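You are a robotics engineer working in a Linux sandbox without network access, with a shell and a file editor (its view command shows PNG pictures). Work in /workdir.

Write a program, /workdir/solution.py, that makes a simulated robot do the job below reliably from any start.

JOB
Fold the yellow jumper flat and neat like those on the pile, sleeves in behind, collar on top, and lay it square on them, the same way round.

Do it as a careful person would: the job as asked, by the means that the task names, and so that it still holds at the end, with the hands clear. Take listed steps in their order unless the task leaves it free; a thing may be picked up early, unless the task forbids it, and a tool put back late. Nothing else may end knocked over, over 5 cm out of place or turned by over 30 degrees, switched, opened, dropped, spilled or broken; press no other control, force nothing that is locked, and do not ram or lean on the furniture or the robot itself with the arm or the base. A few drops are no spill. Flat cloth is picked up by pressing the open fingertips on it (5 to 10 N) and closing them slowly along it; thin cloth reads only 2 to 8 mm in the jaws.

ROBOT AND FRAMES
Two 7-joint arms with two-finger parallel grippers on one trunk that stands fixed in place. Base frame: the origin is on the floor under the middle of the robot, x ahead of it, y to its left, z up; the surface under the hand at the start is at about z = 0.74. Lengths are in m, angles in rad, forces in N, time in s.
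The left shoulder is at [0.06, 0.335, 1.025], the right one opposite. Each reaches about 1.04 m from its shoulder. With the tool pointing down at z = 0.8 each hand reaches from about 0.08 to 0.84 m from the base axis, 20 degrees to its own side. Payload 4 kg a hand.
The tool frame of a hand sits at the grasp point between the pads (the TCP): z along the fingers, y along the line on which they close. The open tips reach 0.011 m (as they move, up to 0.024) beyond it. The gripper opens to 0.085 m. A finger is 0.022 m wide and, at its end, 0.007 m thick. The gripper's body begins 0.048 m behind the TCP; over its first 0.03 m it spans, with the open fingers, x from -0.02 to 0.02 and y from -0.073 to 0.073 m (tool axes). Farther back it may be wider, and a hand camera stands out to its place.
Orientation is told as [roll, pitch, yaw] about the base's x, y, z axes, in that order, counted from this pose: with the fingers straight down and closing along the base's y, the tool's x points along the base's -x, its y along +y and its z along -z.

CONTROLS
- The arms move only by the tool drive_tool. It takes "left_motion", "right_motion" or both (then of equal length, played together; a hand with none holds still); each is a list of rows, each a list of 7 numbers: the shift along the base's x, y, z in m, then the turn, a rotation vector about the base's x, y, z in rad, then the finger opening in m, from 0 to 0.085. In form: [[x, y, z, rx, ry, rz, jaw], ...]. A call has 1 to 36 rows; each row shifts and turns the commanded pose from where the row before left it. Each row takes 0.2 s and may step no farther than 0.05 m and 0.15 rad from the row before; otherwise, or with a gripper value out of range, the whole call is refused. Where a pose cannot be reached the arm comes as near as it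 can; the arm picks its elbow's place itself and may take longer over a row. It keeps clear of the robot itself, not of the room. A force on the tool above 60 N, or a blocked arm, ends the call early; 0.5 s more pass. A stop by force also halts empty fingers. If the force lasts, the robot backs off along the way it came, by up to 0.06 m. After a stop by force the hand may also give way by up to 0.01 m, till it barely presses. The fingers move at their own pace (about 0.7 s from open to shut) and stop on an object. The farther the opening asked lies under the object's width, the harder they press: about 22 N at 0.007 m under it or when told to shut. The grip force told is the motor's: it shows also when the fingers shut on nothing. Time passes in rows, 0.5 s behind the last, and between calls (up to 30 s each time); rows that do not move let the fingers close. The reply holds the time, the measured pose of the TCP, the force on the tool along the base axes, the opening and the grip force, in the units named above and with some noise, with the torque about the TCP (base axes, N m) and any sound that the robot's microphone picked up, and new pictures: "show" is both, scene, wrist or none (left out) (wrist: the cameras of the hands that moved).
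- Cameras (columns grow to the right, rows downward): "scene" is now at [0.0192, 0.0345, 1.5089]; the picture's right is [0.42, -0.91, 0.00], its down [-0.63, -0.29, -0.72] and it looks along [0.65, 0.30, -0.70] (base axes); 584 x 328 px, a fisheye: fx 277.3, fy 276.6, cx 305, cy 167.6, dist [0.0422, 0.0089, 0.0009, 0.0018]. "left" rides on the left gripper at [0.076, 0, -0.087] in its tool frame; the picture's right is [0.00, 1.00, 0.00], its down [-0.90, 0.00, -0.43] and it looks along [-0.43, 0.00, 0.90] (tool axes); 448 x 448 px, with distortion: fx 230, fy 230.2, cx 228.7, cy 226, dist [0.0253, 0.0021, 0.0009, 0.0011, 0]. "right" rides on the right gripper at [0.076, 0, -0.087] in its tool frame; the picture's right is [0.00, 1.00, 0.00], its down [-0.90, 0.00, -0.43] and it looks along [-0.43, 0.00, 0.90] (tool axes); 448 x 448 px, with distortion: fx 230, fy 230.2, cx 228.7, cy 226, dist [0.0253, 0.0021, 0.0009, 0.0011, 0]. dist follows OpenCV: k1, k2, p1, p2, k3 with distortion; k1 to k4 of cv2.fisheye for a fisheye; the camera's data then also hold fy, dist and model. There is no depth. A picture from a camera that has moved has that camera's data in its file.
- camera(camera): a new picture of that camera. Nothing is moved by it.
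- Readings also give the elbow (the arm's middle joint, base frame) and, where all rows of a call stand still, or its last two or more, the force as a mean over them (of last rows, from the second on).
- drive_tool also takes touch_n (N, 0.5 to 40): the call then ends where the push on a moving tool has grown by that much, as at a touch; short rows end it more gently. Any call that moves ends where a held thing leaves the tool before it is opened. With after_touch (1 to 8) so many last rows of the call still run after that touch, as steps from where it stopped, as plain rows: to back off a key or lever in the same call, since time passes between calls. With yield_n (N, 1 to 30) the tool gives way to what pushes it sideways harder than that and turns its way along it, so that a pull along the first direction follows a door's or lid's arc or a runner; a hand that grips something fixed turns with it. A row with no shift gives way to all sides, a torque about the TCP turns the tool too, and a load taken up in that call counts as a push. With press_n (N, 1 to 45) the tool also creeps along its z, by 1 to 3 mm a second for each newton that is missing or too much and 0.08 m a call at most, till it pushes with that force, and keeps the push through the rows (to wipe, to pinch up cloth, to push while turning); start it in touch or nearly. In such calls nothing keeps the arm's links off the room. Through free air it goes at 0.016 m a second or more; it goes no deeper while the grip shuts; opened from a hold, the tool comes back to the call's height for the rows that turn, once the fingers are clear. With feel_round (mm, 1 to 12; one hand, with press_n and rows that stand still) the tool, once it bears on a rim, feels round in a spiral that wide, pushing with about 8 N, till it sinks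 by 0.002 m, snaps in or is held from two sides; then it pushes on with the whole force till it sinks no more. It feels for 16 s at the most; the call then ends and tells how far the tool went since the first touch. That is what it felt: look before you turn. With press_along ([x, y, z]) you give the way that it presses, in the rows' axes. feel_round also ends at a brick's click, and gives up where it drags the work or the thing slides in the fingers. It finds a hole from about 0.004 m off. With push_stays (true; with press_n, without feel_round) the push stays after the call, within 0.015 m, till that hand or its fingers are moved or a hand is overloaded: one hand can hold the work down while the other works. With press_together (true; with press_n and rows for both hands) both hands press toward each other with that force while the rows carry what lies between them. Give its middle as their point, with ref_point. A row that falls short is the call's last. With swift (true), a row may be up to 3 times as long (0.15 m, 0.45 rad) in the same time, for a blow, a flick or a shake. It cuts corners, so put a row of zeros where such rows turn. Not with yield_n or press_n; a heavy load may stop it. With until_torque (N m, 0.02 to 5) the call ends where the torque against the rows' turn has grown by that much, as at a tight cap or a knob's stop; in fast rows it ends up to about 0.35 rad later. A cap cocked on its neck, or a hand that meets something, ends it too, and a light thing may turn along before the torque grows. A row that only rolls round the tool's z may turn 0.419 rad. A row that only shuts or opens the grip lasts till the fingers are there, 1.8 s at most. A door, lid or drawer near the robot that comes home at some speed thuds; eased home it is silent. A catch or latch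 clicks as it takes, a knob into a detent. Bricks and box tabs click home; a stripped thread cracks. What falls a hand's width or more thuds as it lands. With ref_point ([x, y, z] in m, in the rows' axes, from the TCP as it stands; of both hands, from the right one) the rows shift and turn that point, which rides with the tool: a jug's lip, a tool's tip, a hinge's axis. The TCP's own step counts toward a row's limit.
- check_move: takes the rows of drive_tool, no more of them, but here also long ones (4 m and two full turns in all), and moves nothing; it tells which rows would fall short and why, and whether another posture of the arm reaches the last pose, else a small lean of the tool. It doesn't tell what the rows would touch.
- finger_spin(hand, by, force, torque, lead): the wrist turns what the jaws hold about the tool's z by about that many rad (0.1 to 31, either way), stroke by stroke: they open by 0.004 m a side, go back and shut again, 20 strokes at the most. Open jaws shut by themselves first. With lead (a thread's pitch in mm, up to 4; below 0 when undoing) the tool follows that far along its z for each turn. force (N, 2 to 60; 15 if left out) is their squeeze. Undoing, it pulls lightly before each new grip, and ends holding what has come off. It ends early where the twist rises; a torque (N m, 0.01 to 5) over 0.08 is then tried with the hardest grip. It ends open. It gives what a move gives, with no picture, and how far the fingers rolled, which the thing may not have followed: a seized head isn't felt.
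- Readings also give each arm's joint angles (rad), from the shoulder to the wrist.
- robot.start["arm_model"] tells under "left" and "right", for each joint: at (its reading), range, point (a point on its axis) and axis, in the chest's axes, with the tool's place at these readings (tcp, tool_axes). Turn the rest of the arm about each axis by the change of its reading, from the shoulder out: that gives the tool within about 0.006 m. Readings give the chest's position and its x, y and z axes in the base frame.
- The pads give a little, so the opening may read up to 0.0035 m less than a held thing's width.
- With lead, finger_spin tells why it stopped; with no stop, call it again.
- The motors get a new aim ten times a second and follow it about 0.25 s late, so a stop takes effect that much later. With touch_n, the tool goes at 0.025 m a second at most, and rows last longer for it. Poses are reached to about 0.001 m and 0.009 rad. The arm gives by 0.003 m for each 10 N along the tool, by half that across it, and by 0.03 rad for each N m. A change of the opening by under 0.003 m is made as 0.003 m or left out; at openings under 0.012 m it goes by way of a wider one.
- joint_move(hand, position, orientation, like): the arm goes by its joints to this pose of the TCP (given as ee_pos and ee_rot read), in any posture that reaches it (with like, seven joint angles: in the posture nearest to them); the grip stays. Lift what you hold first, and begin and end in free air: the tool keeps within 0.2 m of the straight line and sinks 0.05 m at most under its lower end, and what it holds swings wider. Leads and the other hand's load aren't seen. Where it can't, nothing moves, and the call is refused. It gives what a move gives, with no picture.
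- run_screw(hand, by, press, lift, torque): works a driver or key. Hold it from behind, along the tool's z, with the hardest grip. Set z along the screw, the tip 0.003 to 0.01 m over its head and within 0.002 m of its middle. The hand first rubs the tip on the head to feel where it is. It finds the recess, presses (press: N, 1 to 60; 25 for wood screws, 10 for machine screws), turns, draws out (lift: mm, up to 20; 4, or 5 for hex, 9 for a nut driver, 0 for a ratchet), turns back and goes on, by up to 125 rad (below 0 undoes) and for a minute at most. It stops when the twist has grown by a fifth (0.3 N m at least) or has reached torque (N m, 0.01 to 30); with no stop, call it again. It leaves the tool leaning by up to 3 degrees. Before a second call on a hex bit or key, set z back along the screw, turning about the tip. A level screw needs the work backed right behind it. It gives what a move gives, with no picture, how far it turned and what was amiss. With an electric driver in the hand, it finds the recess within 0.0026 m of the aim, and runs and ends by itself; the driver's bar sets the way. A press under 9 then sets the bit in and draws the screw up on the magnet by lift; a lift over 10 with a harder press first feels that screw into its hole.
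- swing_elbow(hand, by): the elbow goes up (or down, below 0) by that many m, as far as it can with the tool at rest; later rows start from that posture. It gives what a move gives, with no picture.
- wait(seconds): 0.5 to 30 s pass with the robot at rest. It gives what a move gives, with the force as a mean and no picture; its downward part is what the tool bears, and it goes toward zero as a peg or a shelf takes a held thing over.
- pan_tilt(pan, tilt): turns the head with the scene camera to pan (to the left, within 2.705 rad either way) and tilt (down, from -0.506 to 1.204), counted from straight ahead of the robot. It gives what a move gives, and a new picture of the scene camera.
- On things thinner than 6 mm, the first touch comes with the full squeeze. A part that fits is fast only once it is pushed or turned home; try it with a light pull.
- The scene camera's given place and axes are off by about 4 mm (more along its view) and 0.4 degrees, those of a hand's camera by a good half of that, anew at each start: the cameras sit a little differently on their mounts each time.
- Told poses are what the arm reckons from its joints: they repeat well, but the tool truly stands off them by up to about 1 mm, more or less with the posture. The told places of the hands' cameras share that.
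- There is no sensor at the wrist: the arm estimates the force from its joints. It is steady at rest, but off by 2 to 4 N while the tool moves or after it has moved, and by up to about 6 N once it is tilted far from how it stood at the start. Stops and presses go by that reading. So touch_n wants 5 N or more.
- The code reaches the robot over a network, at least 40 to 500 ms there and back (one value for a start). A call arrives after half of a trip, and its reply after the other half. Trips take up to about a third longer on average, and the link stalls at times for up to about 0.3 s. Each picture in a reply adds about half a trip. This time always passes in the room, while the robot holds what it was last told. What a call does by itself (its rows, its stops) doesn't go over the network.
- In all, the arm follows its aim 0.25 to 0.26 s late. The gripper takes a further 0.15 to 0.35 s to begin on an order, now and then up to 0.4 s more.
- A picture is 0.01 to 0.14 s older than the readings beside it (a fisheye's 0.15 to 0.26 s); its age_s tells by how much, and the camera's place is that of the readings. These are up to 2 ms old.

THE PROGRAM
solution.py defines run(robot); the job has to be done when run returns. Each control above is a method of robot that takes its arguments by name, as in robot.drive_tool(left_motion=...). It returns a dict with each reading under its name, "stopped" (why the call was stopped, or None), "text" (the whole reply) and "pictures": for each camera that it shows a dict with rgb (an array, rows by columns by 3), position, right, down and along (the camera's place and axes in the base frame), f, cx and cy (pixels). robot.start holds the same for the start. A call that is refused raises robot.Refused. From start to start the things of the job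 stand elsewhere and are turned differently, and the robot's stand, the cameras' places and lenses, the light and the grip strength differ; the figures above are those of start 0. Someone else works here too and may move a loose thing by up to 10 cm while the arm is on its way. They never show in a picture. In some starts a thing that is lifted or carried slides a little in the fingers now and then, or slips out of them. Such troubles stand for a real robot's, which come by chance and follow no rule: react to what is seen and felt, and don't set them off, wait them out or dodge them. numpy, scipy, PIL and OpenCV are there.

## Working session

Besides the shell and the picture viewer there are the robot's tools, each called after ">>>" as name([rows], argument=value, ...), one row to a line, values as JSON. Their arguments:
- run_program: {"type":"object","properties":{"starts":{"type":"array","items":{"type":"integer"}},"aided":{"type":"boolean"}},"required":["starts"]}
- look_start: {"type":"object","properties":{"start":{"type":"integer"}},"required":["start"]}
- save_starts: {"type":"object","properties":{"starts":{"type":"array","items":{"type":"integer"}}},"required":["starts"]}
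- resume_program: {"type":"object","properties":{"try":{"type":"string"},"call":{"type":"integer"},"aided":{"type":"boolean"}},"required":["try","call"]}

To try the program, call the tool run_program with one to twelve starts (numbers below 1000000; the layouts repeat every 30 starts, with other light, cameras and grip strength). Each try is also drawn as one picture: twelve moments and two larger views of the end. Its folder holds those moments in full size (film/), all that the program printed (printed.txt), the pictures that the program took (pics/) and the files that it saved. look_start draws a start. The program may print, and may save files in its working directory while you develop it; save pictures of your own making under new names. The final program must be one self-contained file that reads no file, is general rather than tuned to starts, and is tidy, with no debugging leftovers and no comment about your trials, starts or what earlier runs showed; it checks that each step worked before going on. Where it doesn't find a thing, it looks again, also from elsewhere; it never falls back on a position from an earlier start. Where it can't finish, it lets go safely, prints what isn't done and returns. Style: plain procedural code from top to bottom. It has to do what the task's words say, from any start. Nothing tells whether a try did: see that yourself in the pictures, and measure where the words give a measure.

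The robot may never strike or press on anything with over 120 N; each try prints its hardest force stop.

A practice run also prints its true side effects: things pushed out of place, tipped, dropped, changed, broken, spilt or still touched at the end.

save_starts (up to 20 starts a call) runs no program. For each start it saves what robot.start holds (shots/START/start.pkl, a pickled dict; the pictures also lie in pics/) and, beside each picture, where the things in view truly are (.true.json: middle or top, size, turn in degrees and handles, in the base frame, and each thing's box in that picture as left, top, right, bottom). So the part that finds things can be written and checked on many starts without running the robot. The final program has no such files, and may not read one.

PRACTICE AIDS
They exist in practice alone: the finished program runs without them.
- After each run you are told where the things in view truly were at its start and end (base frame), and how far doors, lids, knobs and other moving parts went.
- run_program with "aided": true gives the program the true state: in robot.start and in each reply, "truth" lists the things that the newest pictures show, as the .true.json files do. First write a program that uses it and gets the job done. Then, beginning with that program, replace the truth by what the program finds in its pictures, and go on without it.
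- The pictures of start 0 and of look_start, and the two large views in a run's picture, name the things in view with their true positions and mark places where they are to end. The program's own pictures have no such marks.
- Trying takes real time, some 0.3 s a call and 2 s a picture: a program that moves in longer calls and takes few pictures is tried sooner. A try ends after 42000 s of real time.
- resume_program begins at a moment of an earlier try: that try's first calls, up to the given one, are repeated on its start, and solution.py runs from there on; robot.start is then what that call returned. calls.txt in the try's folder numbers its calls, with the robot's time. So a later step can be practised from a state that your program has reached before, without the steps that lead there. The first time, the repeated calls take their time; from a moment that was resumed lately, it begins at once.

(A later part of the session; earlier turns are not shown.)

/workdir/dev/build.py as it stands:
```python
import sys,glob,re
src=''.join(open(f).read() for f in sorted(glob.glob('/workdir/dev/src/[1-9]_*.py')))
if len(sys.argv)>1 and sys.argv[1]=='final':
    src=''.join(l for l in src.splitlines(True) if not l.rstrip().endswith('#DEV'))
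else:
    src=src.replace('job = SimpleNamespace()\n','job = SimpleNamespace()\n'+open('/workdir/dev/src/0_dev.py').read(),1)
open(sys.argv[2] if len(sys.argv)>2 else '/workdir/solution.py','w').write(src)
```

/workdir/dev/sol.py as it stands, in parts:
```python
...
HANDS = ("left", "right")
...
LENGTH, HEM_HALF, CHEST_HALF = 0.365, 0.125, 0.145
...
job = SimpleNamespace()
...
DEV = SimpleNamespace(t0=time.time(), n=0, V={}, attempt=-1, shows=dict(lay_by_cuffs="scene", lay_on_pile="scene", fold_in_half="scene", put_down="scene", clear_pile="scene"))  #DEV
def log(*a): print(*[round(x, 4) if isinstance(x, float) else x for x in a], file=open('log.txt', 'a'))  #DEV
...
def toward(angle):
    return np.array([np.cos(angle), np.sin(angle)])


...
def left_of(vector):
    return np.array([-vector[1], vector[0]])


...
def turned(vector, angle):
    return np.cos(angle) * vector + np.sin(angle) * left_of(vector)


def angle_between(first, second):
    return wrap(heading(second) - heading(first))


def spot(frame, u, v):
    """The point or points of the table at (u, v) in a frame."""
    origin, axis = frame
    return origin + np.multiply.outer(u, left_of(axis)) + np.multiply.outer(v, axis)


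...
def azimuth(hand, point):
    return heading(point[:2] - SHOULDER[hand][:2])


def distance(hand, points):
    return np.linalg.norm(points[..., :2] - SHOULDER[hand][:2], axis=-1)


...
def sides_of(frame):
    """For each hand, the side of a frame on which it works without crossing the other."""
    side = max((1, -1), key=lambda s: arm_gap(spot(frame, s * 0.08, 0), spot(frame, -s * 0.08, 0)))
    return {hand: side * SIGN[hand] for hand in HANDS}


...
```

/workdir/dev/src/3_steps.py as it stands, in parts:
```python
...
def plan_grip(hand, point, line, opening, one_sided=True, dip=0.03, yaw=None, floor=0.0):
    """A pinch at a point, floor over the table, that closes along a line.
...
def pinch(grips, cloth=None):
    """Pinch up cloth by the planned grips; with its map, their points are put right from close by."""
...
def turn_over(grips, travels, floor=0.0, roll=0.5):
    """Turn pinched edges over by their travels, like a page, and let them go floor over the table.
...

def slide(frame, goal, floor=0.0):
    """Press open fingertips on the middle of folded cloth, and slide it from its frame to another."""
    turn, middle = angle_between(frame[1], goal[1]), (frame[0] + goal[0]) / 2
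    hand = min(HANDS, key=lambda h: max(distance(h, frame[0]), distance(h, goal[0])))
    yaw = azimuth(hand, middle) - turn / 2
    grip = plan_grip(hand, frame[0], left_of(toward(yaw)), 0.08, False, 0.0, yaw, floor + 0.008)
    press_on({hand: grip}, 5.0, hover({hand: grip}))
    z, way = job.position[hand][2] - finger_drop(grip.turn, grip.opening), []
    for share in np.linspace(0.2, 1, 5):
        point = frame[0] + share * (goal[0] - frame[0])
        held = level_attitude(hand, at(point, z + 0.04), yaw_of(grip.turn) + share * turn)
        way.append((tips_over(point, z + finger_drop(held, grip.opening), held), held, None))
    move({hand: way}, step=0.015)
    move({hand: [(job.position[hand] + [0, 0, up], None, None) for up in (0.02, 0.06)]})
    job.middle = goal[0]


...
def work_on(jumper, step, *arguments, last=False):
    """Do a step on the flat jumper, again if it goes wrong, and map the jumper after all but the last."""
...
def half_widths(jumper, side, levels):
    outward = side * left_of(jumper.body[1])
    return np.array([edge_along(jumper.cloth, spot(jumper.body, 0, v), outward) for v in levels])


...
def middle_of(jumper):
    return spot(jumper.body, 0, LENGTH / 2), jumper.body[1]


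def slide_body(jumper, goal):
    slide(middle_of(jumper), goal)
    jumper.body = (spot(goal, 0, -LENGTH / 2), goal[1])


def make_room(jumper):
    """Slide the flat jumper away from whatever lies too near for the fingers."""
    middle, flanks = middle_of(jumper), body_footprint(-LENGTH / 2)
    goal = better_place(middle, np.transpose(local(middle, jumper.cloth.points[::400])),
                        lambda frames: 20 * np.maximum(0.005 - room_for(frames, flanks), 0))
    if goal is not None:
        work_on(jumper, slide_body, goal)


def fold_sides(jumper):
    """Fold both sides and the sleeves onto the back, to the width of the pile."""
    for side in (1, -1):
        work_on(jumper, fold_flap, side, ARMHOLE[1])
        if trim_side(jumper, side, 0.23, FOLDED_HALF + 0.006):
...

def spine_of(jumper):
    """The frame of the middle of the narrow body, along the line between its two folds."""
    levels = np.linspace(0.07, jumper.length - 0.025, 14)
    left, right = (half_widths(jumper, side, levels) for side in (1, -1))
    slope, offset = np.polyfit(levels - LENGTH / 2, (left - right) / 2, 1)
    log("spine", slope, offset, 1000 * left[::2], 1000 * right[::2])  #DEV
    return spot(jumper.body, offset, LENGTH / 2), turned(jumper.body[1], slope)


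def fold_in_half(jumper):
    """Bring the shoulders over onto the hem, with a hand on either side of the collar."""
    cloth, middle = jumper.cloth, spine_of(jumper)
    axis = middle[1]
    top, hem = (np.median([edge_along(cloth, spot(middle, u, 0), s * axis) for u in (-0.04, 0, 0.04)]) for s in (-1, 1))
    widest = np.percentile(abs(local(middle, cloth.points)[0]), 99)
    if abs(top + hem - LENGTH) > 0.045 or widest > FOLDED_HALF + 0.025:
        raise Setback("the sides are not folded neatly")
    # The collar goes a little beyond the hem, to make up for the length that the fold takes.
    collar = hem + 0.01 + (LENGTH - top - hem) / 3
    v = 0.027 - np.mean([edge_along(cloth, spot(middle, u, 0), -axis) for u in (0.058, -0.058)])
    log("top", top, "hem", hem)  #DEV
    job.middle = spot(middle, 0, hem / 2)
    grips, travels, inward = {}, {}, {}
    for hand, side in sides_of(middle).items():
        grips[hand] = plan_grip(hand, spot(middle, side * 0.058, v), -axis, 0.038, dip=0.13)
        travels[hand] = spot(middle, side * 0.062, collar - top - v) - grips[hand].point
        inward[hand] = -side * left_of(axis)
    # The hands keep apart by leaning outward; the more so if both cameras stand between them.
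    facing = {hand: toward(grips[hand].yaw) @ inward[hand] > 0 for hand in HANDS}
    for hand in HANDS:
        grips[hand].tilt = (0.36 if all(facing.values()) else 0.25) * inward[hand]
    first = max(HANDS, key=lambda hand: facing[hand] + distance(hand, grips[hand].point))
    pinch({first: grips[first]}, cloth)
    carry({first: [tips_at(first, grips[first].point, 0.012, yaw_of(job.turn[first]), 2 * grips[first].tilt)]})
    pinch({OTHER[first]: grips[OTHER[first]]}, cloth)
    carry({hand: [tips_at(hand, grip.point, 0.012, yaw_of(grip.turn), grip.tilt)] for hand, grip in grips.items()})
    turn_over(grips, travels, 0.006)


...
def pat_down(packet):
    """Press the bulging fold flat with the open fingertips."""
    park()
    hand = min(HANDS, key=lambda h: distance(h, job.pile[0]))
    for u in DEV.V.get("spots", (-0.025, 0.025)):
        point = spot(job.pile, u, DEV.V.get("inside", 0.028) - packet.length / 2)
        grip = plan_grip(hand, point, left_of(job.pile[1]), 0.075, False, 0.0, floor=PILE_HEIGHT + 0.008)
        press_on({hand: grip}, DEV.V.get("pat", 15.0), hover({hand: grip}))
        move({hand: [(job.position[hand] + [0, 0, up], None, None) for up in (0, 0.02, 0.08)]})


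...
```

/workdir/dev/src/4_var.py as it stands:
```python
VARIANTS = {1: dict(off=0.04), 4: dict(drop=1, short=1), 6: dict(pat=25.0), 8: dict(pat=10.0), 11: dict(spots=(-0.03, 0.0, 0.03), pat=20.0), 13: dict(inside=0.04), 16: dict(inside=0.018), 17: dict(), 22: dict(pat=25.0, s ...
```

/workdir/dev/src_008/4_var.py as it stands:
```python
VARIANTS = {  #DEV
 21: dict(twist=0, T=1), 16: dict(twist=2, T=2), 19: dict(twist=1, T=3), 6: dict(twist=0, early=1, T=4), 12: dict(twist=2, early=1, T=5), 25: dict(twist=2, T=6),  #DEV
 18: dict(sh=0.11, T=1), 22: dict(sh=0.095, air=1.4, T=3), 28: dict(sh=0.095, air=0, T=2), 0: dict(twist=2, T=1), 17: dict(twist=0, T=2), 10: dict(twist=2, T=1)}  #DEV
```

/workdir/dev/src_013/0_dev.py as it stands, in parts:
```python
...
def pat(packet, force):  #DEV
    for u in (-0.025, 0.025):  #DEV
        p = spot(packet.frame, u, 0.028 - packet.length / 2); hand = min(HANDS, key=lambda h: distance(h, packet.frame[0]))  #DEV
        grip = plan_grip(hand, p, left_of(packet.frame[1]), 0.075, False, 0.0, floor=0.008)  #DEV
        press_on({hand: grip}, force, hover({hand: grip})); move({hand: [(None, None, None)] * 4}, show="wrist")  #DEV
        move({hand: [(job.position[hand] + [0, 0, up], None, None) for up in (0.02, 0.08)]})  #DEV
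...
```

View /tmp/b.png

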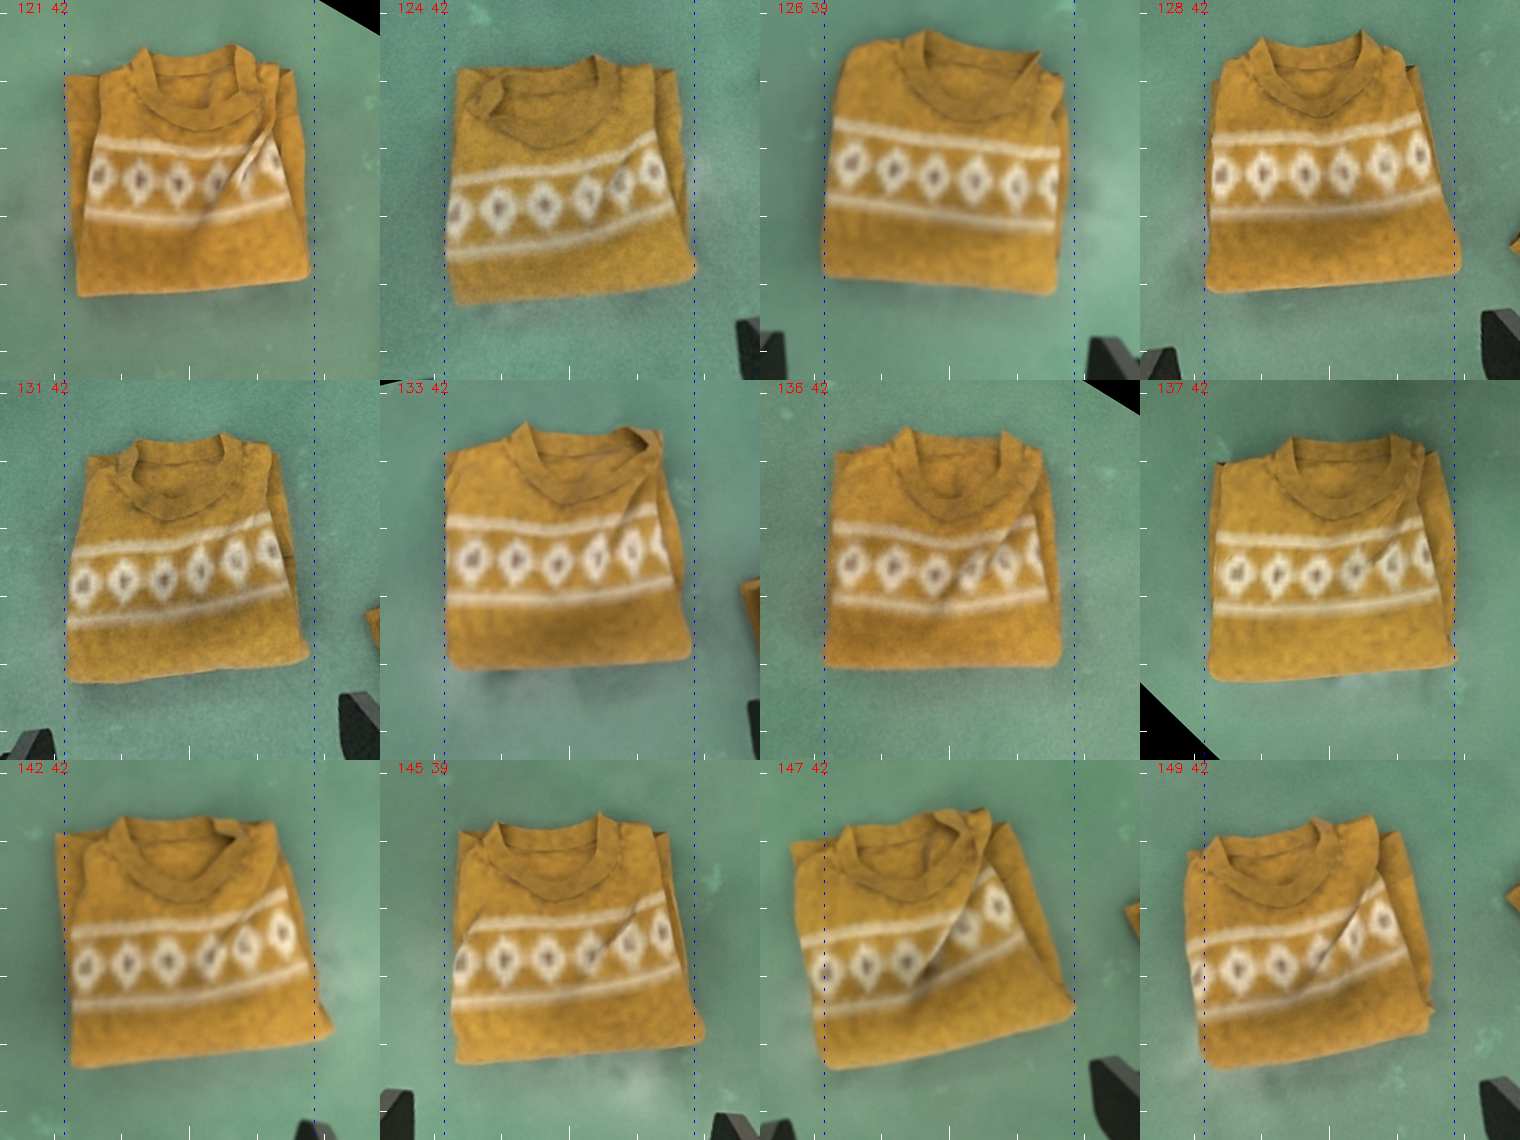

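View /tmp/a.png

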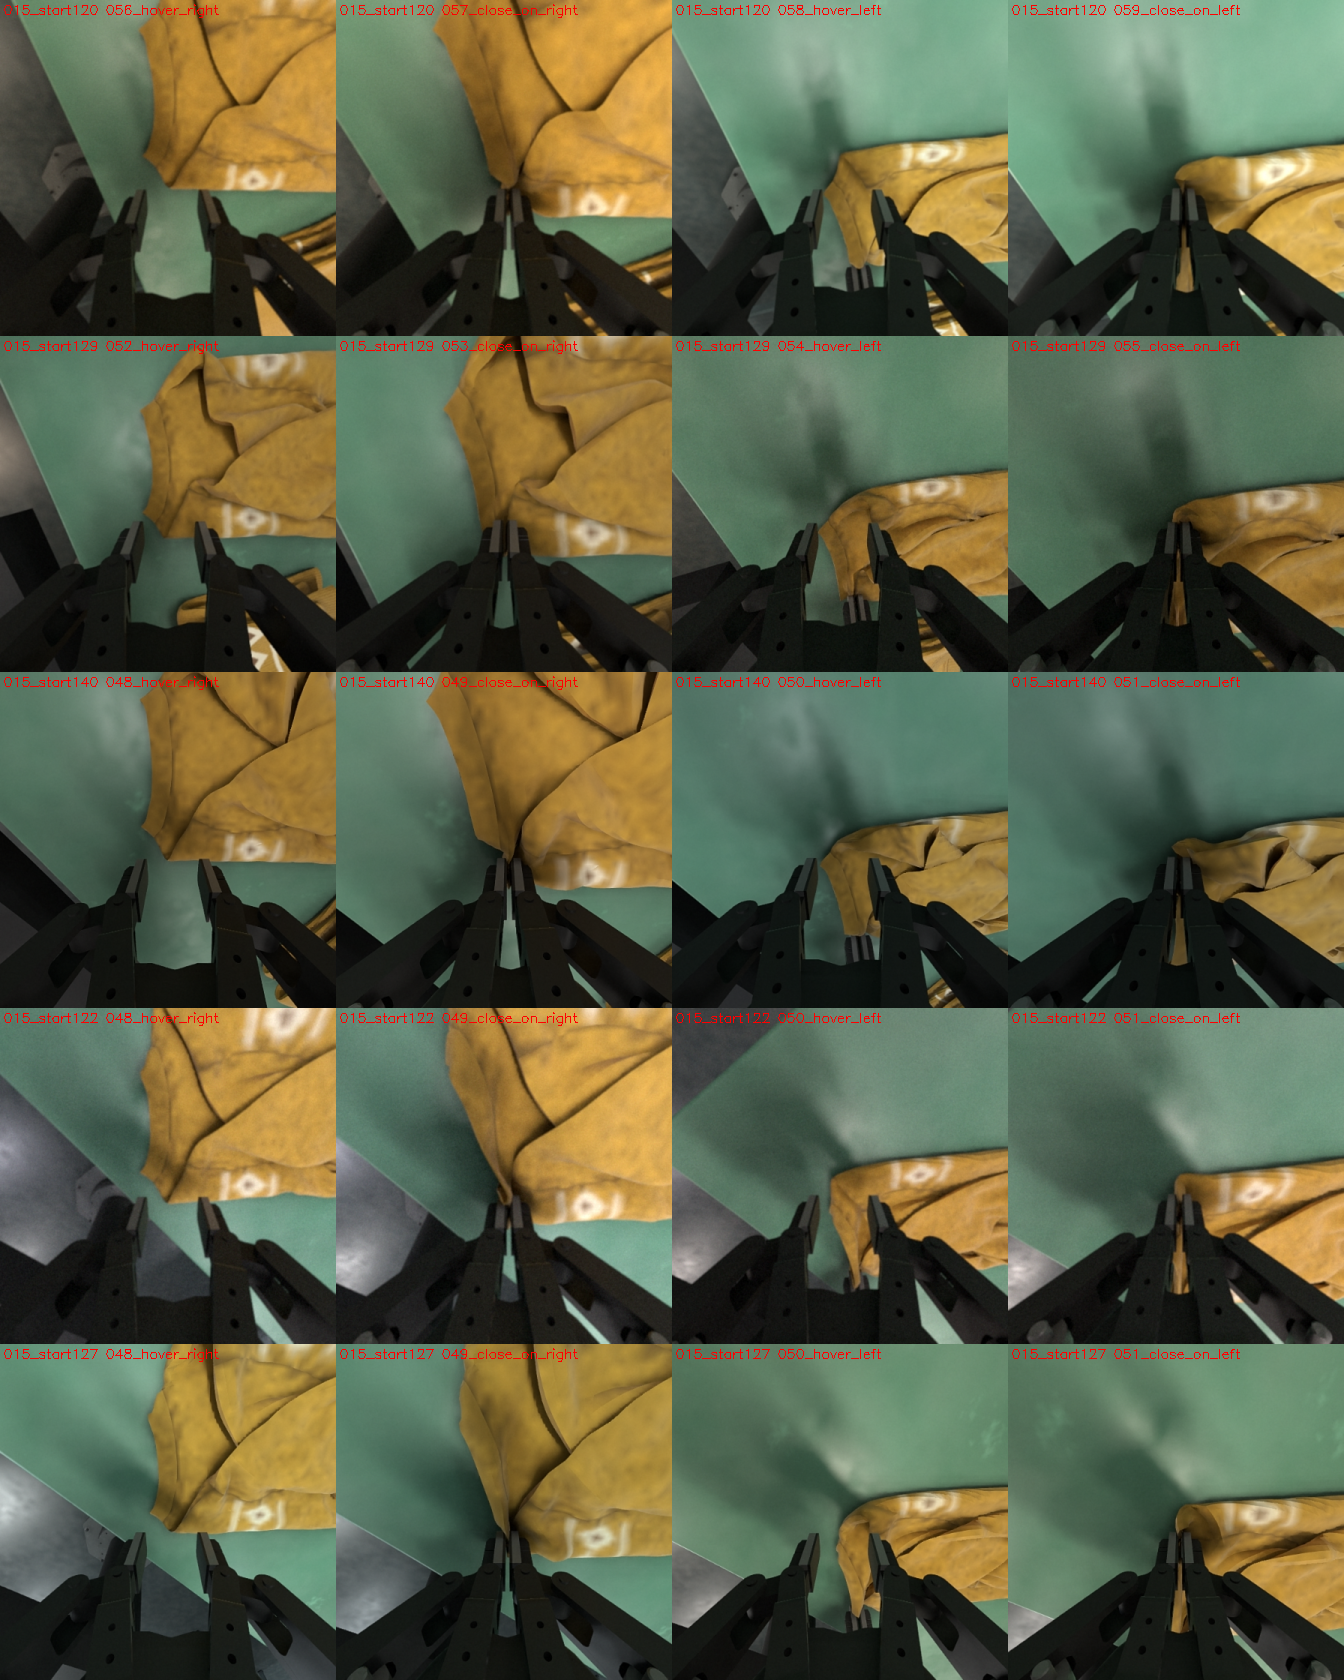

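```bash
cd /workdir; for s in 121 124 126 128 131 133 136 137 142 145 147 149; do echo "== $s"; awk '/^spine/{c++} c==1' runs/016_start$s/log.txt | awk '/^packet/{print; exit} /spine|shift|GRIP|^top/{print}' | cut -c1-200; done; ls runs/016_start142/ | sed -n 1,200p | tr '\n' ' '
```

```text
== 121
spine 0.0185 0.002 [81. 82. 85. 87. 89. 92. 94.] [75. 80. 84. 86. 86. 85. 83.]
top 0.18 hem 0.182
shift [-0.    -0.004] agreement 0.91362834
GRIP r 3.1 lean 0.13 yaw off 0.00
shift [-0.002 -0.006] agreement 0.9023125
GRIP l 4.0 lean 0.13 yaw off 0.00
packet (array([0.649, 0.039]), array([0.992, 0.127])) [0.173 0.176] fill 0.9657 (array([ 0.003, -0.008]), np.float64(3.0800061258815017))
== 124
spine 0.0298 0.0019 [83. 83. 83. 87. 91. 94. 93.] [79. 83. 85. 87. 86. 81. 78.]
top 0.18 hem 0.183
shift [ 0.002 -0.   ] agreement 0.91264874
GRIP r 4.0 lean 0.13 yaw off 0.00
shift [-0.008 -0.006] agreement 0.8709637
GRIP l 2.5 lean 0.13 yaw off 0.00
packet (array([0.621, 0.18 ]), array([ 0.923, -0.385])) [0.176 0.172] fill 0.9608 (array([ 0.004, -0.016]), np.float64(-2.967344193200974))
== 126
spine -0.0118 0.0034 [87. 81. 89. 90. 91. 90. 87.] [77. 78. 79. 81. 83. 87. 87.]
top 0.181 hem 0.189
shift [-0. -0.] agreement 0.91397196
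GRIP r 3.2 lean 0.13 yaw off -0.00
shift [ 0.006 -0.008] agreement 0.8737685
GRIP l 2.7 lean 0.13 yaw off 0.00
packet (array([0.677, 0.111]), array([ 0.922, -0.388])) [0.176 0.181] fill 0.9618 (array([-0.001, -0.011]), np.float64(3.0729475748808923))
== 128
spine 0.0342 -0.001 [79. 82. 84. 86. 90. 94. 90.] [82. 85. 92. 95. 92. 86. 79.]
top 0.18 hem 0.183
shift [ 0.002 -0.   ] agreement 0.91921884
GRIP r 2.3 lean 0.13 yaw off -0.00
shift [ 0.002 -0.008] agreement 0.86593884
GRIP l 2.9 lean 0.13 yaw off 0.00
packet (array([0.718, 0.189]), array([ 0.976, -0.22 ])) [0.182 0.181] fill 0.9124 (array([ 0.003, -0.005]), np.float64(3.1314235852100936))
== 131
spine 0.0195 0.0022 [83. 83. 86. 88. 88. 86. 85.] [77. 82. 85. 86. 82. 79. 74.]
top 0.179 hem 0.18
shift [-0.002 -0.   ] agreement 0.91310537
GRIP r 3.8 lean 0.13 yaw off -0.00
shift [-0.004 -0.006] agreement 0.84590685
GRIP l 2.4 lean 0.13 yaw off 0.00
packet (array([0.631, 0.21 ]), array([ 0.961, -0.277])) [0.171 0.174] fill 0.9231 (array([ 0.004, -0.012]), np.float64(-3.0145438385267296))
== 133
spine -0.0041 0.0081 [104.  99.  90.  90.  94.  94.  97.] [75. 78. 82. 84. 82. 80. 76.]
top 0.182 hem 0.182
shift [ 0.002 -0.004] agreement 0.9116701
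GRIP r 2.7 lean 0.13 yaw off 0.00
shift [-0.002 -0.012] agreement 0.8707061
GRIP l 2.0 lean 0.13 yaw off 0.00
packet (array([0.631, 0.253]), array([ 0.959, -0.283])) [0.176 0.174] fill 0.9533 (array([ 0.005, -0.008]), np.float64(3.116140459678939))
== 136
spine 0.0226 0.0038 [84. 83. 87. 89. 92. 92. 90.] [76. 80. 81. 83. 85. 82. 72.]
top 0.182 hem 0.185
shift [-0.002  0.002] agreement 0.9035437
GRIP r 3.6 lean 0.13 yaw off -0.00
shift [ 0.004 -0.006] agreement 0.90793353
GRIP l 3.6 lean 0.13 yaw off 0.00
packet (array([0.661, 0.017]), array([0.998, 0.069])) [0.172 0.172] fill 0.9563 (array([ 0.001, -0.013]), np.float64(3.1107313904640552))
== 137
spine -0.0033 0.002 [82. 85. 89. 92. 92. 92. 92.] [78. 79. 84. 87. 90. 91. 87.]
top 0.183 hem 0.183
shift [-0. -0.] agreement 0.90705246
GRIP r 3.1 lean 0.16 yaw off 0.00
shift [-0.    -0.002] agreement 0.8987112
GRIP l 3.6 lean 0.14 yaw off 0.00
packet (array([0.416, 0.001]), array([-0.998, -0.067])) [0.181 0.174] fill 0.9573 (array([ 0.005, -0.01 ]), np.float64(0.013487952918986856))
== 142
spine 0.0346 -0.0005 [80. 84. 86. 89. 92. 93. 95.] [84. 85. 90. 95. 95. 90. 80.]
top 0.179 hem 0.19
shift [0.002 0.002] agreement 0.9171616
GRIP r 2.8 lean 0.13 yaw off 0.00
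shift [-0. -0.] agreement 0.89929414
GRIP l 2.0 lean 0.13 yaw off 0.00
packet (array([0.632, 0.101]), array([ 1.   , -0.031])) [0.184 0.177] fill 0.9507 (array([ 0.001, -0.015]), np.float64(-3.12244768367359))
== 145
spine 0.0239 -0.0018 [77. 81. 83. 85. 87. 88. 88.] [83. 84. 89. 93. 91. 87. 81.]
top 0.185 hem 0.188
shift [-0.     0.004] agreement 0.91968733
GRIP l 3.2 lean 0.13 yaw off 0.00
shift [-0.006  0.01 ] agreement 0.8843602
GRIP r 3.6 lean 0.13 yaw off 0.00
packet (array([ 0.672, -0.043]), array([0.825, 0.565])) [0.176 0.172] fill 0.9332 (array([ 0.003, -0.012]), np.float64(-3.057942669998326))
== 147
spine 0.1289 0.007 [ 83.  84.  86.  91. 101. 109. 120.] [81. 83. 86. 87. 84. 73. 57.]
top 0.176 hem 0.182
shift [-0.002 -0.   ] agreement 0.9112871
GRIP r 2.9 lean 0.13 yaw off 0.00
shift [-0.008 -0.006] agreement 0.8369022
GRIP l 2.4 lean 0.13 yaw off 0.00
packet (array([0.642, 0.22 ]), array([ 0.99 , -0.145])) [0.184 0.173] fill 0.9511 (array([ 0.015, -0.01 ]), np.float64(-3.0274167416146716))
== 149
spine 0.1071 0.0081 [ 80.  81.  83.  89. 101. 109. 110.] [78. 78. 78. 76. 76. 70. 62.]
top 0.181 hem 0.173
shift [ 0.004 -0.   ] agreement 0.9184527
GRIP r 3.1 lean 0.13 yaw off 0.00
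shift [-0.    -0.006] agreement 0.8519333
GRIP l 3.1 lean 0.13 yaw off 0.00
packet (array([0.63 , 0.248]), array([ 0.978, -0.207])) [0.173 0.169] fill 0.9557 (array([ 0.009, -0.01 ]), np.float64(-3.002144997277677))
001_survey_scene.json 001_survey_scene.png 002_measure_pile_right.json 002_measure_pile_right.png 003_look_scene.json 003_look_scene.png 004_cloth.npz 004_look_right.json 004_look_right.png 005_hover_right.json 005_hover_right.png 006_take_lowest_end_scene.json 006_take_lowest_end_scene.png 007_hover_left.json 007_hover_left.png 008_lay_by_cuffs_scene.json 008_lay_by_cuffs_scene.png 009_lay_by_cuffs_scene.json 009_lay_by_cuffs_scene.png 010_look_scene.json 010_look_scene.png 011_cloth.npz 011_look_left.json 011_look_left.png 012_hover_right.json 012_hover_right.png 013_hover_left.json 013_hover_left.png 014_look_scene.json 014_look_scene.png 015_cloth.npz 015_look_left.json 015_look_left.png 016_hover_left.json 016_hover_left.png 017_look_scene.json 017_look_scene.png 018_cloth.npz 018_look_left.json 018_look_left.png 019_hover_left.json 019_hover_left.png 020_look_scene.json 020_look_scene.png 021_cloth.npz 021_look_left.json 021_look_left.png 022_hover_left.json 022_hover_left.png 023_look_scene.json 023_look_scene.png 024_cloth.npz 024_look_left.json 024_look_left.png 025_hover_left.json 025_hover_left.png 026_look_scene.json 026_look_scene.png 027_cloth.npz 027_look_left.json 027_look_left.png 028_hover_left.json 028_hover_left.png 029_look_scene.json 029_look_scene.png 030_cloth.npz 030_look_left.json 030_look_left.png 031_hover_left.json 031_hover_left.png 032_look_scene.json 032_look_scene.png 033_cloth.npz 033_look_left.json 033_look_left.png 034_hover_left.json 034_hover_left.png 035_look_scene.json 035_look_scene.png 036_cloth.npz 036_look_left.json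 036_look_left.png 037_hover_right.json 037_hover_right.png 038_fold_in_half_scene.json 038_fold_in_half_scene.png 039_hover_left.json 039_hover_left.png 040_fold_in_half_scene.json 040_fold_in_half_scene.png 041_look_scene.json 041_look_scene.png 042_cloth.npz 042_look_left.json 042_look_left.png 043_measure_pile_right.json 043_measure_pile_right.png 044_hover_right.json 044_hover_right.png 045_hover_left.json 045_hover_left.png 046_lift_packet_right.json 046_lift_packet_right.png 047_lift_packet_left.json 047_lift_packet_left.png 048_lay_on_pile_scene.json 048_lay_on_pile_scene.png 049_lay_on_pile_scene.json 049_lay_on_pile_scene.png 050_hover_right.json 050_hover_right.png 051_square_up_right.json 051_square_up_right.png 052_side_views_right.json 052_side_views_right.png 053_side_views_left.json 053_side_views_left.png calls.txt film.png log.txt printed.txt solution.py 
```

```bash
cd /workdir; python3 dev/m.py /tmp/c.png 4 0.85 $(for s in 124 126 128 131 133 136 137 142 145 147 149 121; do ls runs/016_start$s/*side_views*png | head -1; done); cat dev/m.py; cat dev/pk.py
```

```text
#!/usr/bin/env python3
# montage: m.py out cols scale files...
import sys,cv2,numpy as np,os
out,cols,sc=sys.argv[1],int(sys.argv[2]),float(sys.argv[3])
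ims=[]
for f in sys.argv[4:]:
    im=cv2.imread(f); im=cv2.resize(im,None,fx=sc,fy=sc,interpolation=cv2.INTER_CUBIC if sc>1 else cv2.INTER_AREA)
    p=f.split('/'); cv2.putText(im,(p[1] if len(p)>2 else '')+' '+p[-1][:-4],(3,14),0,0.45,(0,0,255),1); ims.append(im)
H=max(i.shape[0] for i in ims);W=max(i.shape[1] for i in ims)
ims=[cv2.copyMakeBorder(i,0,H-i.shape[0],0,W-i.shape[1],0) for i in ims]
ims+=[ims[0]*0]*(-len(ims)%cols)
cv2.imwrite(out,np.vstack([np.hstack(ims[i:i+cols]) for i in range(0,len(ims),cols)]))
#!/usr/bin/env python3
# pk.py out run cols half px start:n[:p] : top views around the packet (from the cloth mask) or the pile
import sys,glob,re,cv2,numpy as np; sys.path.insert(0,'/workdir/dev'); import cam
out,run,cols,half,px=sys.argv[1],sys.argv[2],int(sys.argv[3]),float(sys.argv[4]),int(sys.argv[5]); ims=[]
num=lambda l:np.array([float(x) for x in re.findall(r'-?\d+\.\d*',l)])
for a in sys.argv[6:]:
    s,n,*o=a.split(':'); d=f'runs/{run}_start{s}'; log=open(d+'/log.txt').read()
    if n=='': ims.append(np.zeros((px,px,3),np.uint8)); continue
    n=int(n) if int(n)>0 else int(sorted(glob.glob(d+'/[0-9]*.png'))[-1].split('/')[-1][:3])
    p=cam.load(glob.glob(f'{d}/{n:03d}_*.png')[0]); head=log[:log.index('pic %03d_'%n)+600]
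    if o and o[0] in 'pP': b=num([l for l in head.split('\n') if l.startswith('pile')][-1]); c=b[:2]; z=.803 if o[0]=='p' else .791
    else:
        b=num([l for l in head.split('\n') if l.startswith('body')][-1]); P=np.argwhere(np.load(f'{d}/{n:03d}_cloth.npz')['mask'])*.002+[.1,-.9]; c=P.mean(0); z=.752
    ax=b[2:4]; lf=np.array([-ax[1],ax[0]]); t=np.linspace(half,-half,px); V,U=np.meshgrid(t,t,indexing='ij'); P=c+V[...,None]*ax+U[...,None]*lf
    uv=cam.project(p,np.dstack([P,V*0+z])).astype(np.float32); im=cv2.remap(p['rgb'],uv[...,0],uv[...,1],cv2.INTER_CUBIC)[...,::-1].copy()
    im=cv2.convertScaleAbs(im,alpha=140/max(np.median(im[...,1]),60)); k=lambda x:int((half-x)/2/half*(px-1))
    for x in (-.092,.092):
        for y in range(0,px,12): cv2.line(im,(k(x),y),(k(x),y+2),(255,0,0),1); cv2.line(im,(y,k(x)),(y+2,k(x)),(255,0,0),1)
    cv2.putText(im,f'{s} {n}',(4,12),0,.45,(0,0,255),1); ims.append(im)
ims+=[ims[0]*0]*(-len(ims)%cols); cv2.imwrite(out,np.vstack([np.hstack(ims[i:i+cols]) for i in range(0,len(ims),cols)]))
```

View /tmp/c.png

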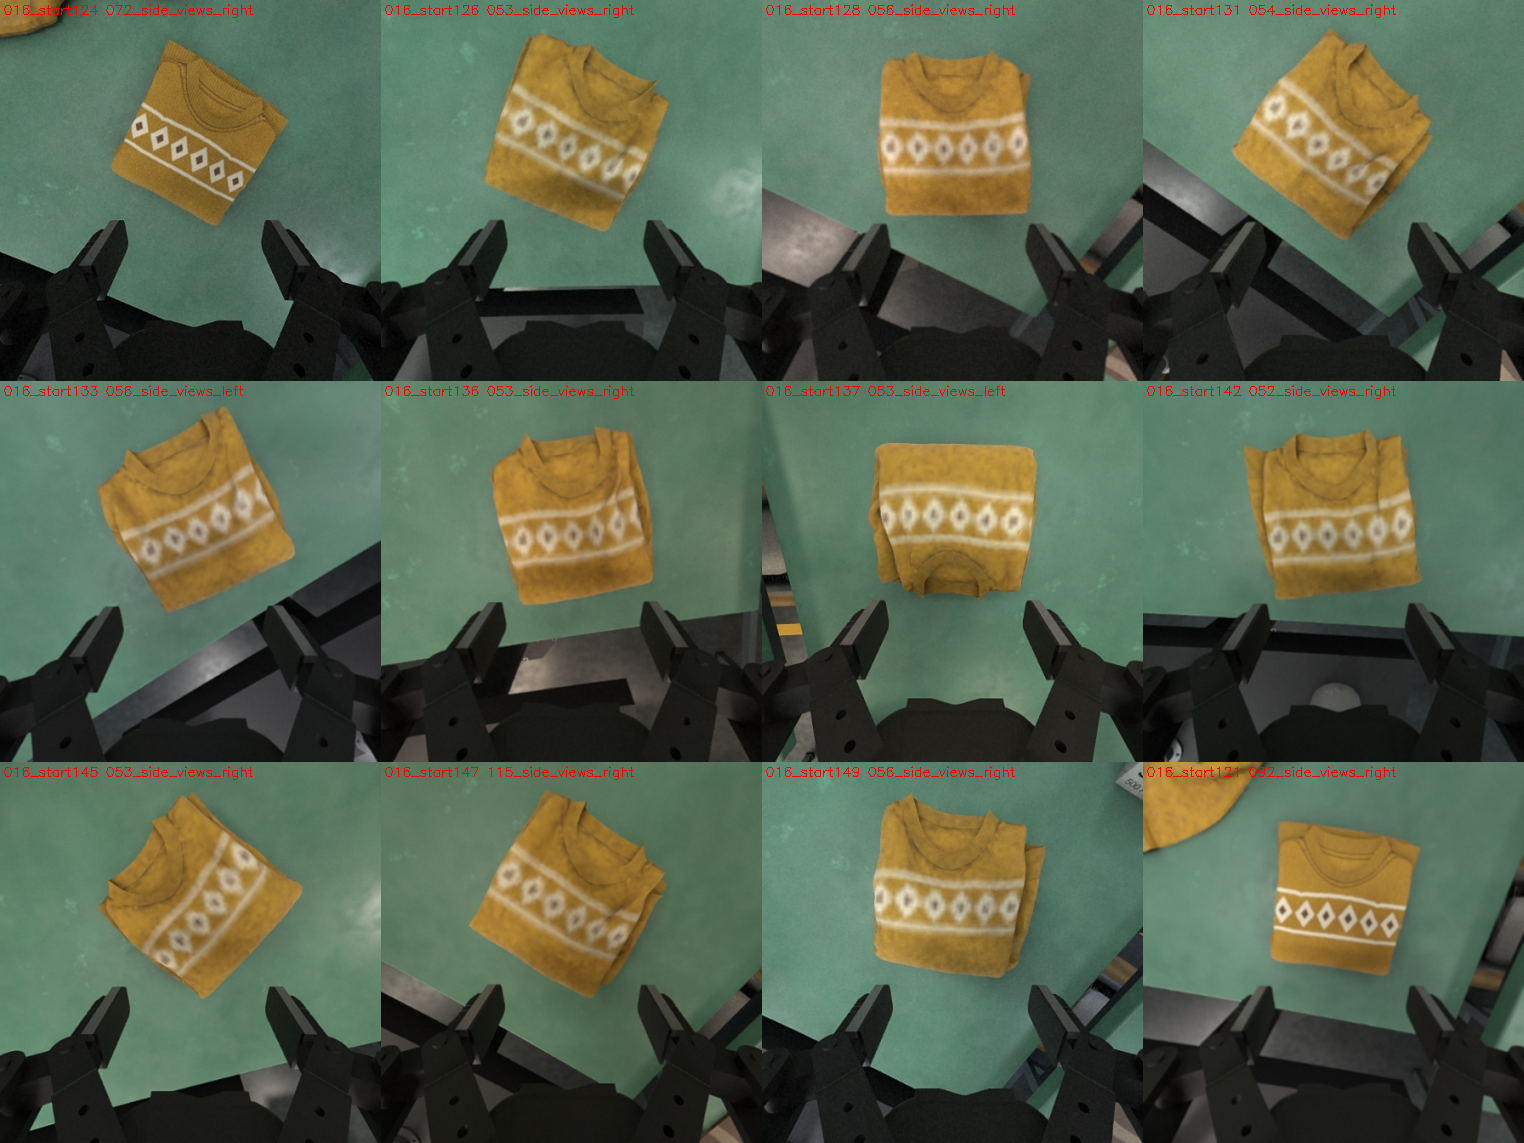

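```bash
cd /workdir; for s in 121 124 126 128 131 133 136 137 142 145 147 149; do echo "== $s"; awk '/^spine/{exit} /^better/{print}' runs/016_start$s/log.txt | sed 's/array//g' | cut -c1-200; done; grep -n "^slide" runs/016_start147/log.txt | head -4 | cut -c1-220; grep -E "SETBACK|^final|^packet" runs/016_start147/log.txt | cut -c1-220; cat runs/016_start147/printed.txt | head -30
```

```text
== 121
better (([0.642, 0.185]), ([0.996, 0.094])) (([0.642, 0.185]), ([0.996, 0.094])) 0.0 0.0
better (([0.647, 0.189]), ([0.989, 0.151])) (([0.542, 0.024]), ([0.999, 0.052])) 0.9927 0.0882
better (([0.547, 0.031]), ([0.999, 0.051])) (([0.547, 0.016]), ([0.999, 0.051])) 0.0104 0.006
== 124
better (([0.662, 0.307]), ([0.967, 0.253])) (([0.662, 0.307]), ([0.967, 0.253])) 0.0 0.0
better (([0.665, 0.306]), ([0.963, 0.269])) (([0.53 , 0.216]), ([ 0.864, -0.504])) 1.7914 0.1706
better (([0.535, 0.219]), ([ 0.899, -0.437])) (([0.535, 0.219]), ([ 0.851, -0.525])) 0.0812 0.0381
== 126
better (([0.569, 0.143]), ([ 0.946, -0.325])) (([0.569, 0.143]), ([ 0.946, -0.325])) 0.0 0.0
better (([0.574, 0.144]), ([ 0.95 , -0.313])) (([0.544, 0.129]), ([ 0.95 , -0.313])) 0.1331 0.0142
== 128
better (([0.666, 0.346]), ([0.999, 0.049])) (([0.666, 0.346]), ([0.999, 0.049])) 0.0 0.0
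better (([0.671, 0.349]), ([0.999, 0.053])) (([0.611, 0.214]), ([ 0.941, -0.34 ])) 2.1853 0.6748
better (([0.615, 0.218]), ([ 0.953, -0.304])) (([0.6  , 0.218]), ([ 0.873, -0.487])) 0.6368 0.5434
== 131
better (([0.643, 0.333]), ([0.976, 0.218])) (([0.643, 0.333]), ([0.976, 0.218])) 0.0 0.0
better (([0.65 , 0.333]), ([0.967, 0.255])) (([0.53 , 0.228]), ([ 0.904, -0.428])) 1.8079 0.2296
better (([0.539, 0.235]), ([ 0.944, -0.33 ])) (([0.539, 0.235]), ([ 0.86 , -0.511])) 0.247 0.1239
== 133
better (([0.576, 0.431]), ([0.984, 0.18 ])) (([0.576, 0.431]), ([0.984, 0.18 ])) 0.0 0.0
better (([0.577, 0.431]), ([0.98 , 0.201])) (([0.532, 0.281]), ([ 0.922, -0.388])) 1.9857 0.5238
better (([0.533, 0.284]), ([ 0.935, -0.355])) (([0.548, 0.269]), ([ 0.935, -0.355])) 0.4458 0.4279
== 136
better (([0.648, 0.106]), ([1.   , 0.024])) (([0.648, 0.106]), ([1.   , 0.024])) 0.0 0.0
better (([0.647, 0.102]), ([0.999, 0.04 ])) (([ 0.557, -0.003]), ([0.999, 0.04 ])) 0.8211 0.0554
better (([0.561, 0.006]), ([0.999, 0.048])) (([ 0.561, -0.009]), ([0.999, 0.048])) 0.0161 0.006
== 137
better (([0.441, 0.027]), ([-1.   ,  0.001])) (([0.441, 0.027]), ([-1.   ,  0.001])) 0.0 0.0
better (([0.441, 0.029]), ([-1.   , -0.011])) (([ 0.516, -0.001]), ([-1.   , -0.011])) 0.4704 0.033
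better (([0.511, 0.002]), ([-1.   , -0.021])) (([0.511, 0.002]), ([-1.   , -0.021])) 0.0009 0.0009
== 142
better (([0.592, 0.125]), ([ 0.983, -0.185])) (([0.592, 0.125]), ([ 0.983, -0.185])) 0.0 0.0
better (([0.593, 0.128]), ([ 0.986, -0.169])) (([0.533, 0.113]), ([ 0.986, -0.169])) 0.3118 0.0341
better (([0.535, 0.114]), ([ 0.987, -0.163])) (([0.535, 0.099]), ([ 0.987, -0.163])) 0.0187 0.0151
== 145
better (([ 0.592, -0.091]), ([0.867, 0.499])) (([ 0.592, -0.091]), ([0.867, 0.499])) 0.0 0.0
better (([ 0.59 , -0.091]), ([0.867, 0.498])) (([ 0.56 , -0.106]), ([0.867, 0.498])) 0.1468 0.0135
== 147
better (([0.6  , 0.393]), ([0.983, 0.182])) (([0.6  , 0.393]), ([0.983, 0.182])) 0.0 0.0
better (([0.599, 0.397]), ([0.977, 0.215])) (([0.539, 0.232]), ([ 0.927, -0.374])) 1.8489 0.3251
better (([0.543, 0.237]), ([ 0.935, -0.354])) (([0.543, 0.237]), ([ 0.895, -0.445])) 0.2426 0.1777
== 149
better (([0.536, 0.44 ]), ([0.992, 0.126])) (([0.536, 0.44 ]), ([0.992, 0.126])) 0.0 0.0
better (([0.534, 0.441]), ([0.992, 0.123])) (([0.534, 0.261]), ([ 0.93 , -0.368])) 1.8445 0.437
better (([0.537, 0.265]), ([ 0.938, -0.346])) (([0.537, 0.25 ]), ([ 0.938, -0.346])) 0.3652 0.3112
190:slide t=314.4 real=2080  | l [0.538 0.233 0.758] err 0.003 F[3, 3, 5] gap 80.8/2 j[0.1, 0.8, -0.1, 1.7, 0.1, 0.6, 0.0]
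191:slide t=315.3 real=2094  | l [0.538 0.233 0.817] err 0.002 F[0, -1, -2] gap 80.0/0 j[0.1, 0.7, -0.1, 1.7, 0.1, 0.8, 0.0]
526:slide t=858.0 real=6242  | l [0.528 0.25  0.758] err 0.002 F[0, 3, 3] gap 81.3/2 j[0.0, 0.8, -0.2, 1.7, 0.3, 0.6, -0.1]
527:slide t=859.1 real=6253  | l [0.528 0.249 0.817] err 0.001 F[1, -1, -3] gap 80.3/0 j[-0.0, 0.7, -0.3, 1.7, 0.3, 0.8, -0.1]
packet (array([0.642, 0.22 ]), array([ 0.99 , -0.145])) [0.184 0.173] fill 0.9511 (array([ 0.015, -0.01 ]), np.float64(-3.0274167416146716))
SETBACK the top of the packet lies askew
SETBACK the trailing end does not show
SETBACK the trailing end does not show
packet (array([0.621, 0.222]), array([ 0.951, -0.308])) [0.181 0.174] fill 0.9283 (array([ 0.004, -0.006]), np.float64(-3.087958854439252))
final [ 0.009 -0.006] -0.0352 overhang 0.0074 [-0.087  0.093 -0.092  0.087]
the top of the packet lies askew
the trailing end does not show
the trailing end does not show
The jumper lies folded on the pile.
real 6908
```

```bash
cd /workdir/dev; python3 - <<'EOF'
p='src/3_steps.py'; s=open(p).read()
def rep(a,b):
    global s
    assert s.count(a)==1,(s.count(a),a); s=s.replace(a,b)
rep('''def slide(frame, goal, floor=0.0):
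    """Press open fingertips on the middle of folded cloth, and slide it from its frame to another."""
    turn, middle = angle_between(frame[1], goal[1]), (frame[0] + goal[0]) / 2
    hand = min(HANDS, key=lambda h: max(distance(h, frame[0]), distance(h, goal[0])))
    yaw = azimuth(hand, middle) - turn / 2
    grip = plan_grip(hand, frame[0], left_of(toward(yaw)), 0.08, False, 0.0, yaw, floor + 0.008)
''','''def slide(frame, goal, floor=0.0, lengthwise=False):
    """Press open fingertips on cloth, and slide it from its frame to another.

    Lengthwise, the tips stand along the frame's axis, where the hand reaches upright.
    """
    turn, middle = angle_between(frame[1], goal[1]), (frame[0] + goal[0]) / 2
    reach = {hand: max(distance(hand, frame[0]), distance(hand, goal[0])) for hand in HANDS}
    hand = min(HANDS, key=reach.get)
    yaw = azimuth(hand, middle) - turn / 2
    line = frame[1] if lengthwise and reach[hand] < 0.68 else left_of(toward(yaw))
    grip = plan_grip(hand, frame[0], line, 0.08, False, 0.0, yaw, floor + 0.008)
''')
rep('''    slide(middle_of(jumper), goal)
''','''    slide(middle_of(jumper), goal, lengthwise=True)
''')
rep('''def spine_of(jumper):''','''def bend_of(jumper):
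    """The angle by which the lower half of the narrow body is bent aside."""
    levels = jumper.length - np.array([0.09, 0.07, 0.05, 0.03])
    offsets = (half_widths(jumper, 1, levels) - half_widths(jumper, -1, levels)) / 2
    log("bend", np.mean(offsets / (levels - LENGTH / 2)))  #DEV
    return np.mean(offsets / (levels - LENGTH / 2))


def straighten(jumper):
    """Slide the lower half of the narrow body into line with the upper half."""
    middle, axis = middle_of(jumper)
    bent = turned(axis, bend_of(jumper))
    slide((middle + 0.11 * bent, bent), (middle + 0.113 * axis, axis), lengthwise=True)


def spine_of(jumper):''')
rep('''    grips, travels, inward = {}, {}, {}
    for hand, side in sides_of(middle).items():
        grips[hand] = plan_grip(hand, spot(middle, side * 0.058, v), -axis, 0.038, dip=0.13)
        travels[hand] = spot(middle, side * 0.062, collar - top - v) - grips[hand].point
''','''    grips, goals, inward = {}, {}, {}
    for hand, side in sides_of(middle).items():
        grips[hand] = plan_grip(hand, spot(middle, side * 0.058, v), -axis, 0.038, dip=0.13)
        goals[hand] = spot(middle, side * 0.062, collar - top - v)
''')
rep('''    pinch({first: grips[first]}, cloth)
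''','''    planned = grips[first].point
    pinch({first: grips[first]}, cloth)
    shift = grips[first].point - planned
''')
rep('''    turn_over(grips, travels, 0.006)
''','''    turn_over(grips, {hand: goals[hand] + shift - grip.point for hand, grip in grips.items()}, 0.006)
''')
rep('''        work_on(jumper, slide_body, goal)
    work_on(jumper, fold_in_half, last=True)
''','''        work_on(jumper, slide_body, goal)
    if DEV.V.get("bend"): m, a = middle_of(jumper); b = turned(a, DEV.V.pop("bend")); work_on(jumper, lambda j: slide((m + 0.11 * a, a), (m + 0.11 * b, b), lengthwise=True))  #DEV
    if abs(bend_of(jumper)) > 0.1:
        work_on(jumper, straighten)
        bend_of(jumper)  #DEV
    work_on(jumper, fold_in_half, last=True)
''')
rep('''    for u in DEV.V.get("spots", (-0.025, 0.025)):
        point = spot(job.pile, u, DEV.V.get("inside", 0.028) - packet.length / 2)''','''    for u in (-0.025, 0.025):
        point = spot(job.pile, u, 0.028 - packet.length / 2)''')
rep('''DEV.V.get("pat", 15.0)''','''15.0''')
open(p,'w').write(s)
open('src/4_var.py','w').write('VARIANTS = {18: dict(drop=1), 10: dict(bend=0.25), 19: dict(bend=-0.25)}  #DEV\n')
EOF
python3 build.py final /tmp/final.py; grep -c DEV /tmp/final.py; awk 'length>120' /tmp/final.py; python3 -m pyflakes /tmp/final.py 2>&1 | head; python3 build.py dev /workdir/dev/sol.py; timeout 550 python3 mock.py 3 10 18 2>&1 | tail -30
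```

```text
0
python3.13: No module named pyflakes
The jumper lies folded on the pile.
real 16
3 t 375 held 102 far {} near {'open_by_cuffs.press_on pile': -0.006, 'open_by_cuffs.close_on pile': -0.006, 'slide2': 0.23, 'slide3': 0.24, 'pat_down.press_on pile': -0.012, 'pat_down pile': -0.012}
The jumper lies folded on the pile.
real 36
10 t 368 held 104 far {'slide.hover': 0.728} near {'slide0': 0.13, 'slide1': 0.03, 'slide2': 0.08, 'pat_down.press_on pile': -0.012, 'pat_down pile': -0.012}
The jumper lies folded on the pile.
real 51
18 t 321 held 106 far {'fold_flap.hover': 0.729} near {'slide0': 0.14, 'pat_down.press_on pile': -0.012, 'pat_down pile': -0.012}
```

```bash
cd /workdir/dev; cp -r src src_017; python3 build.py
```

```text
(no output)
```

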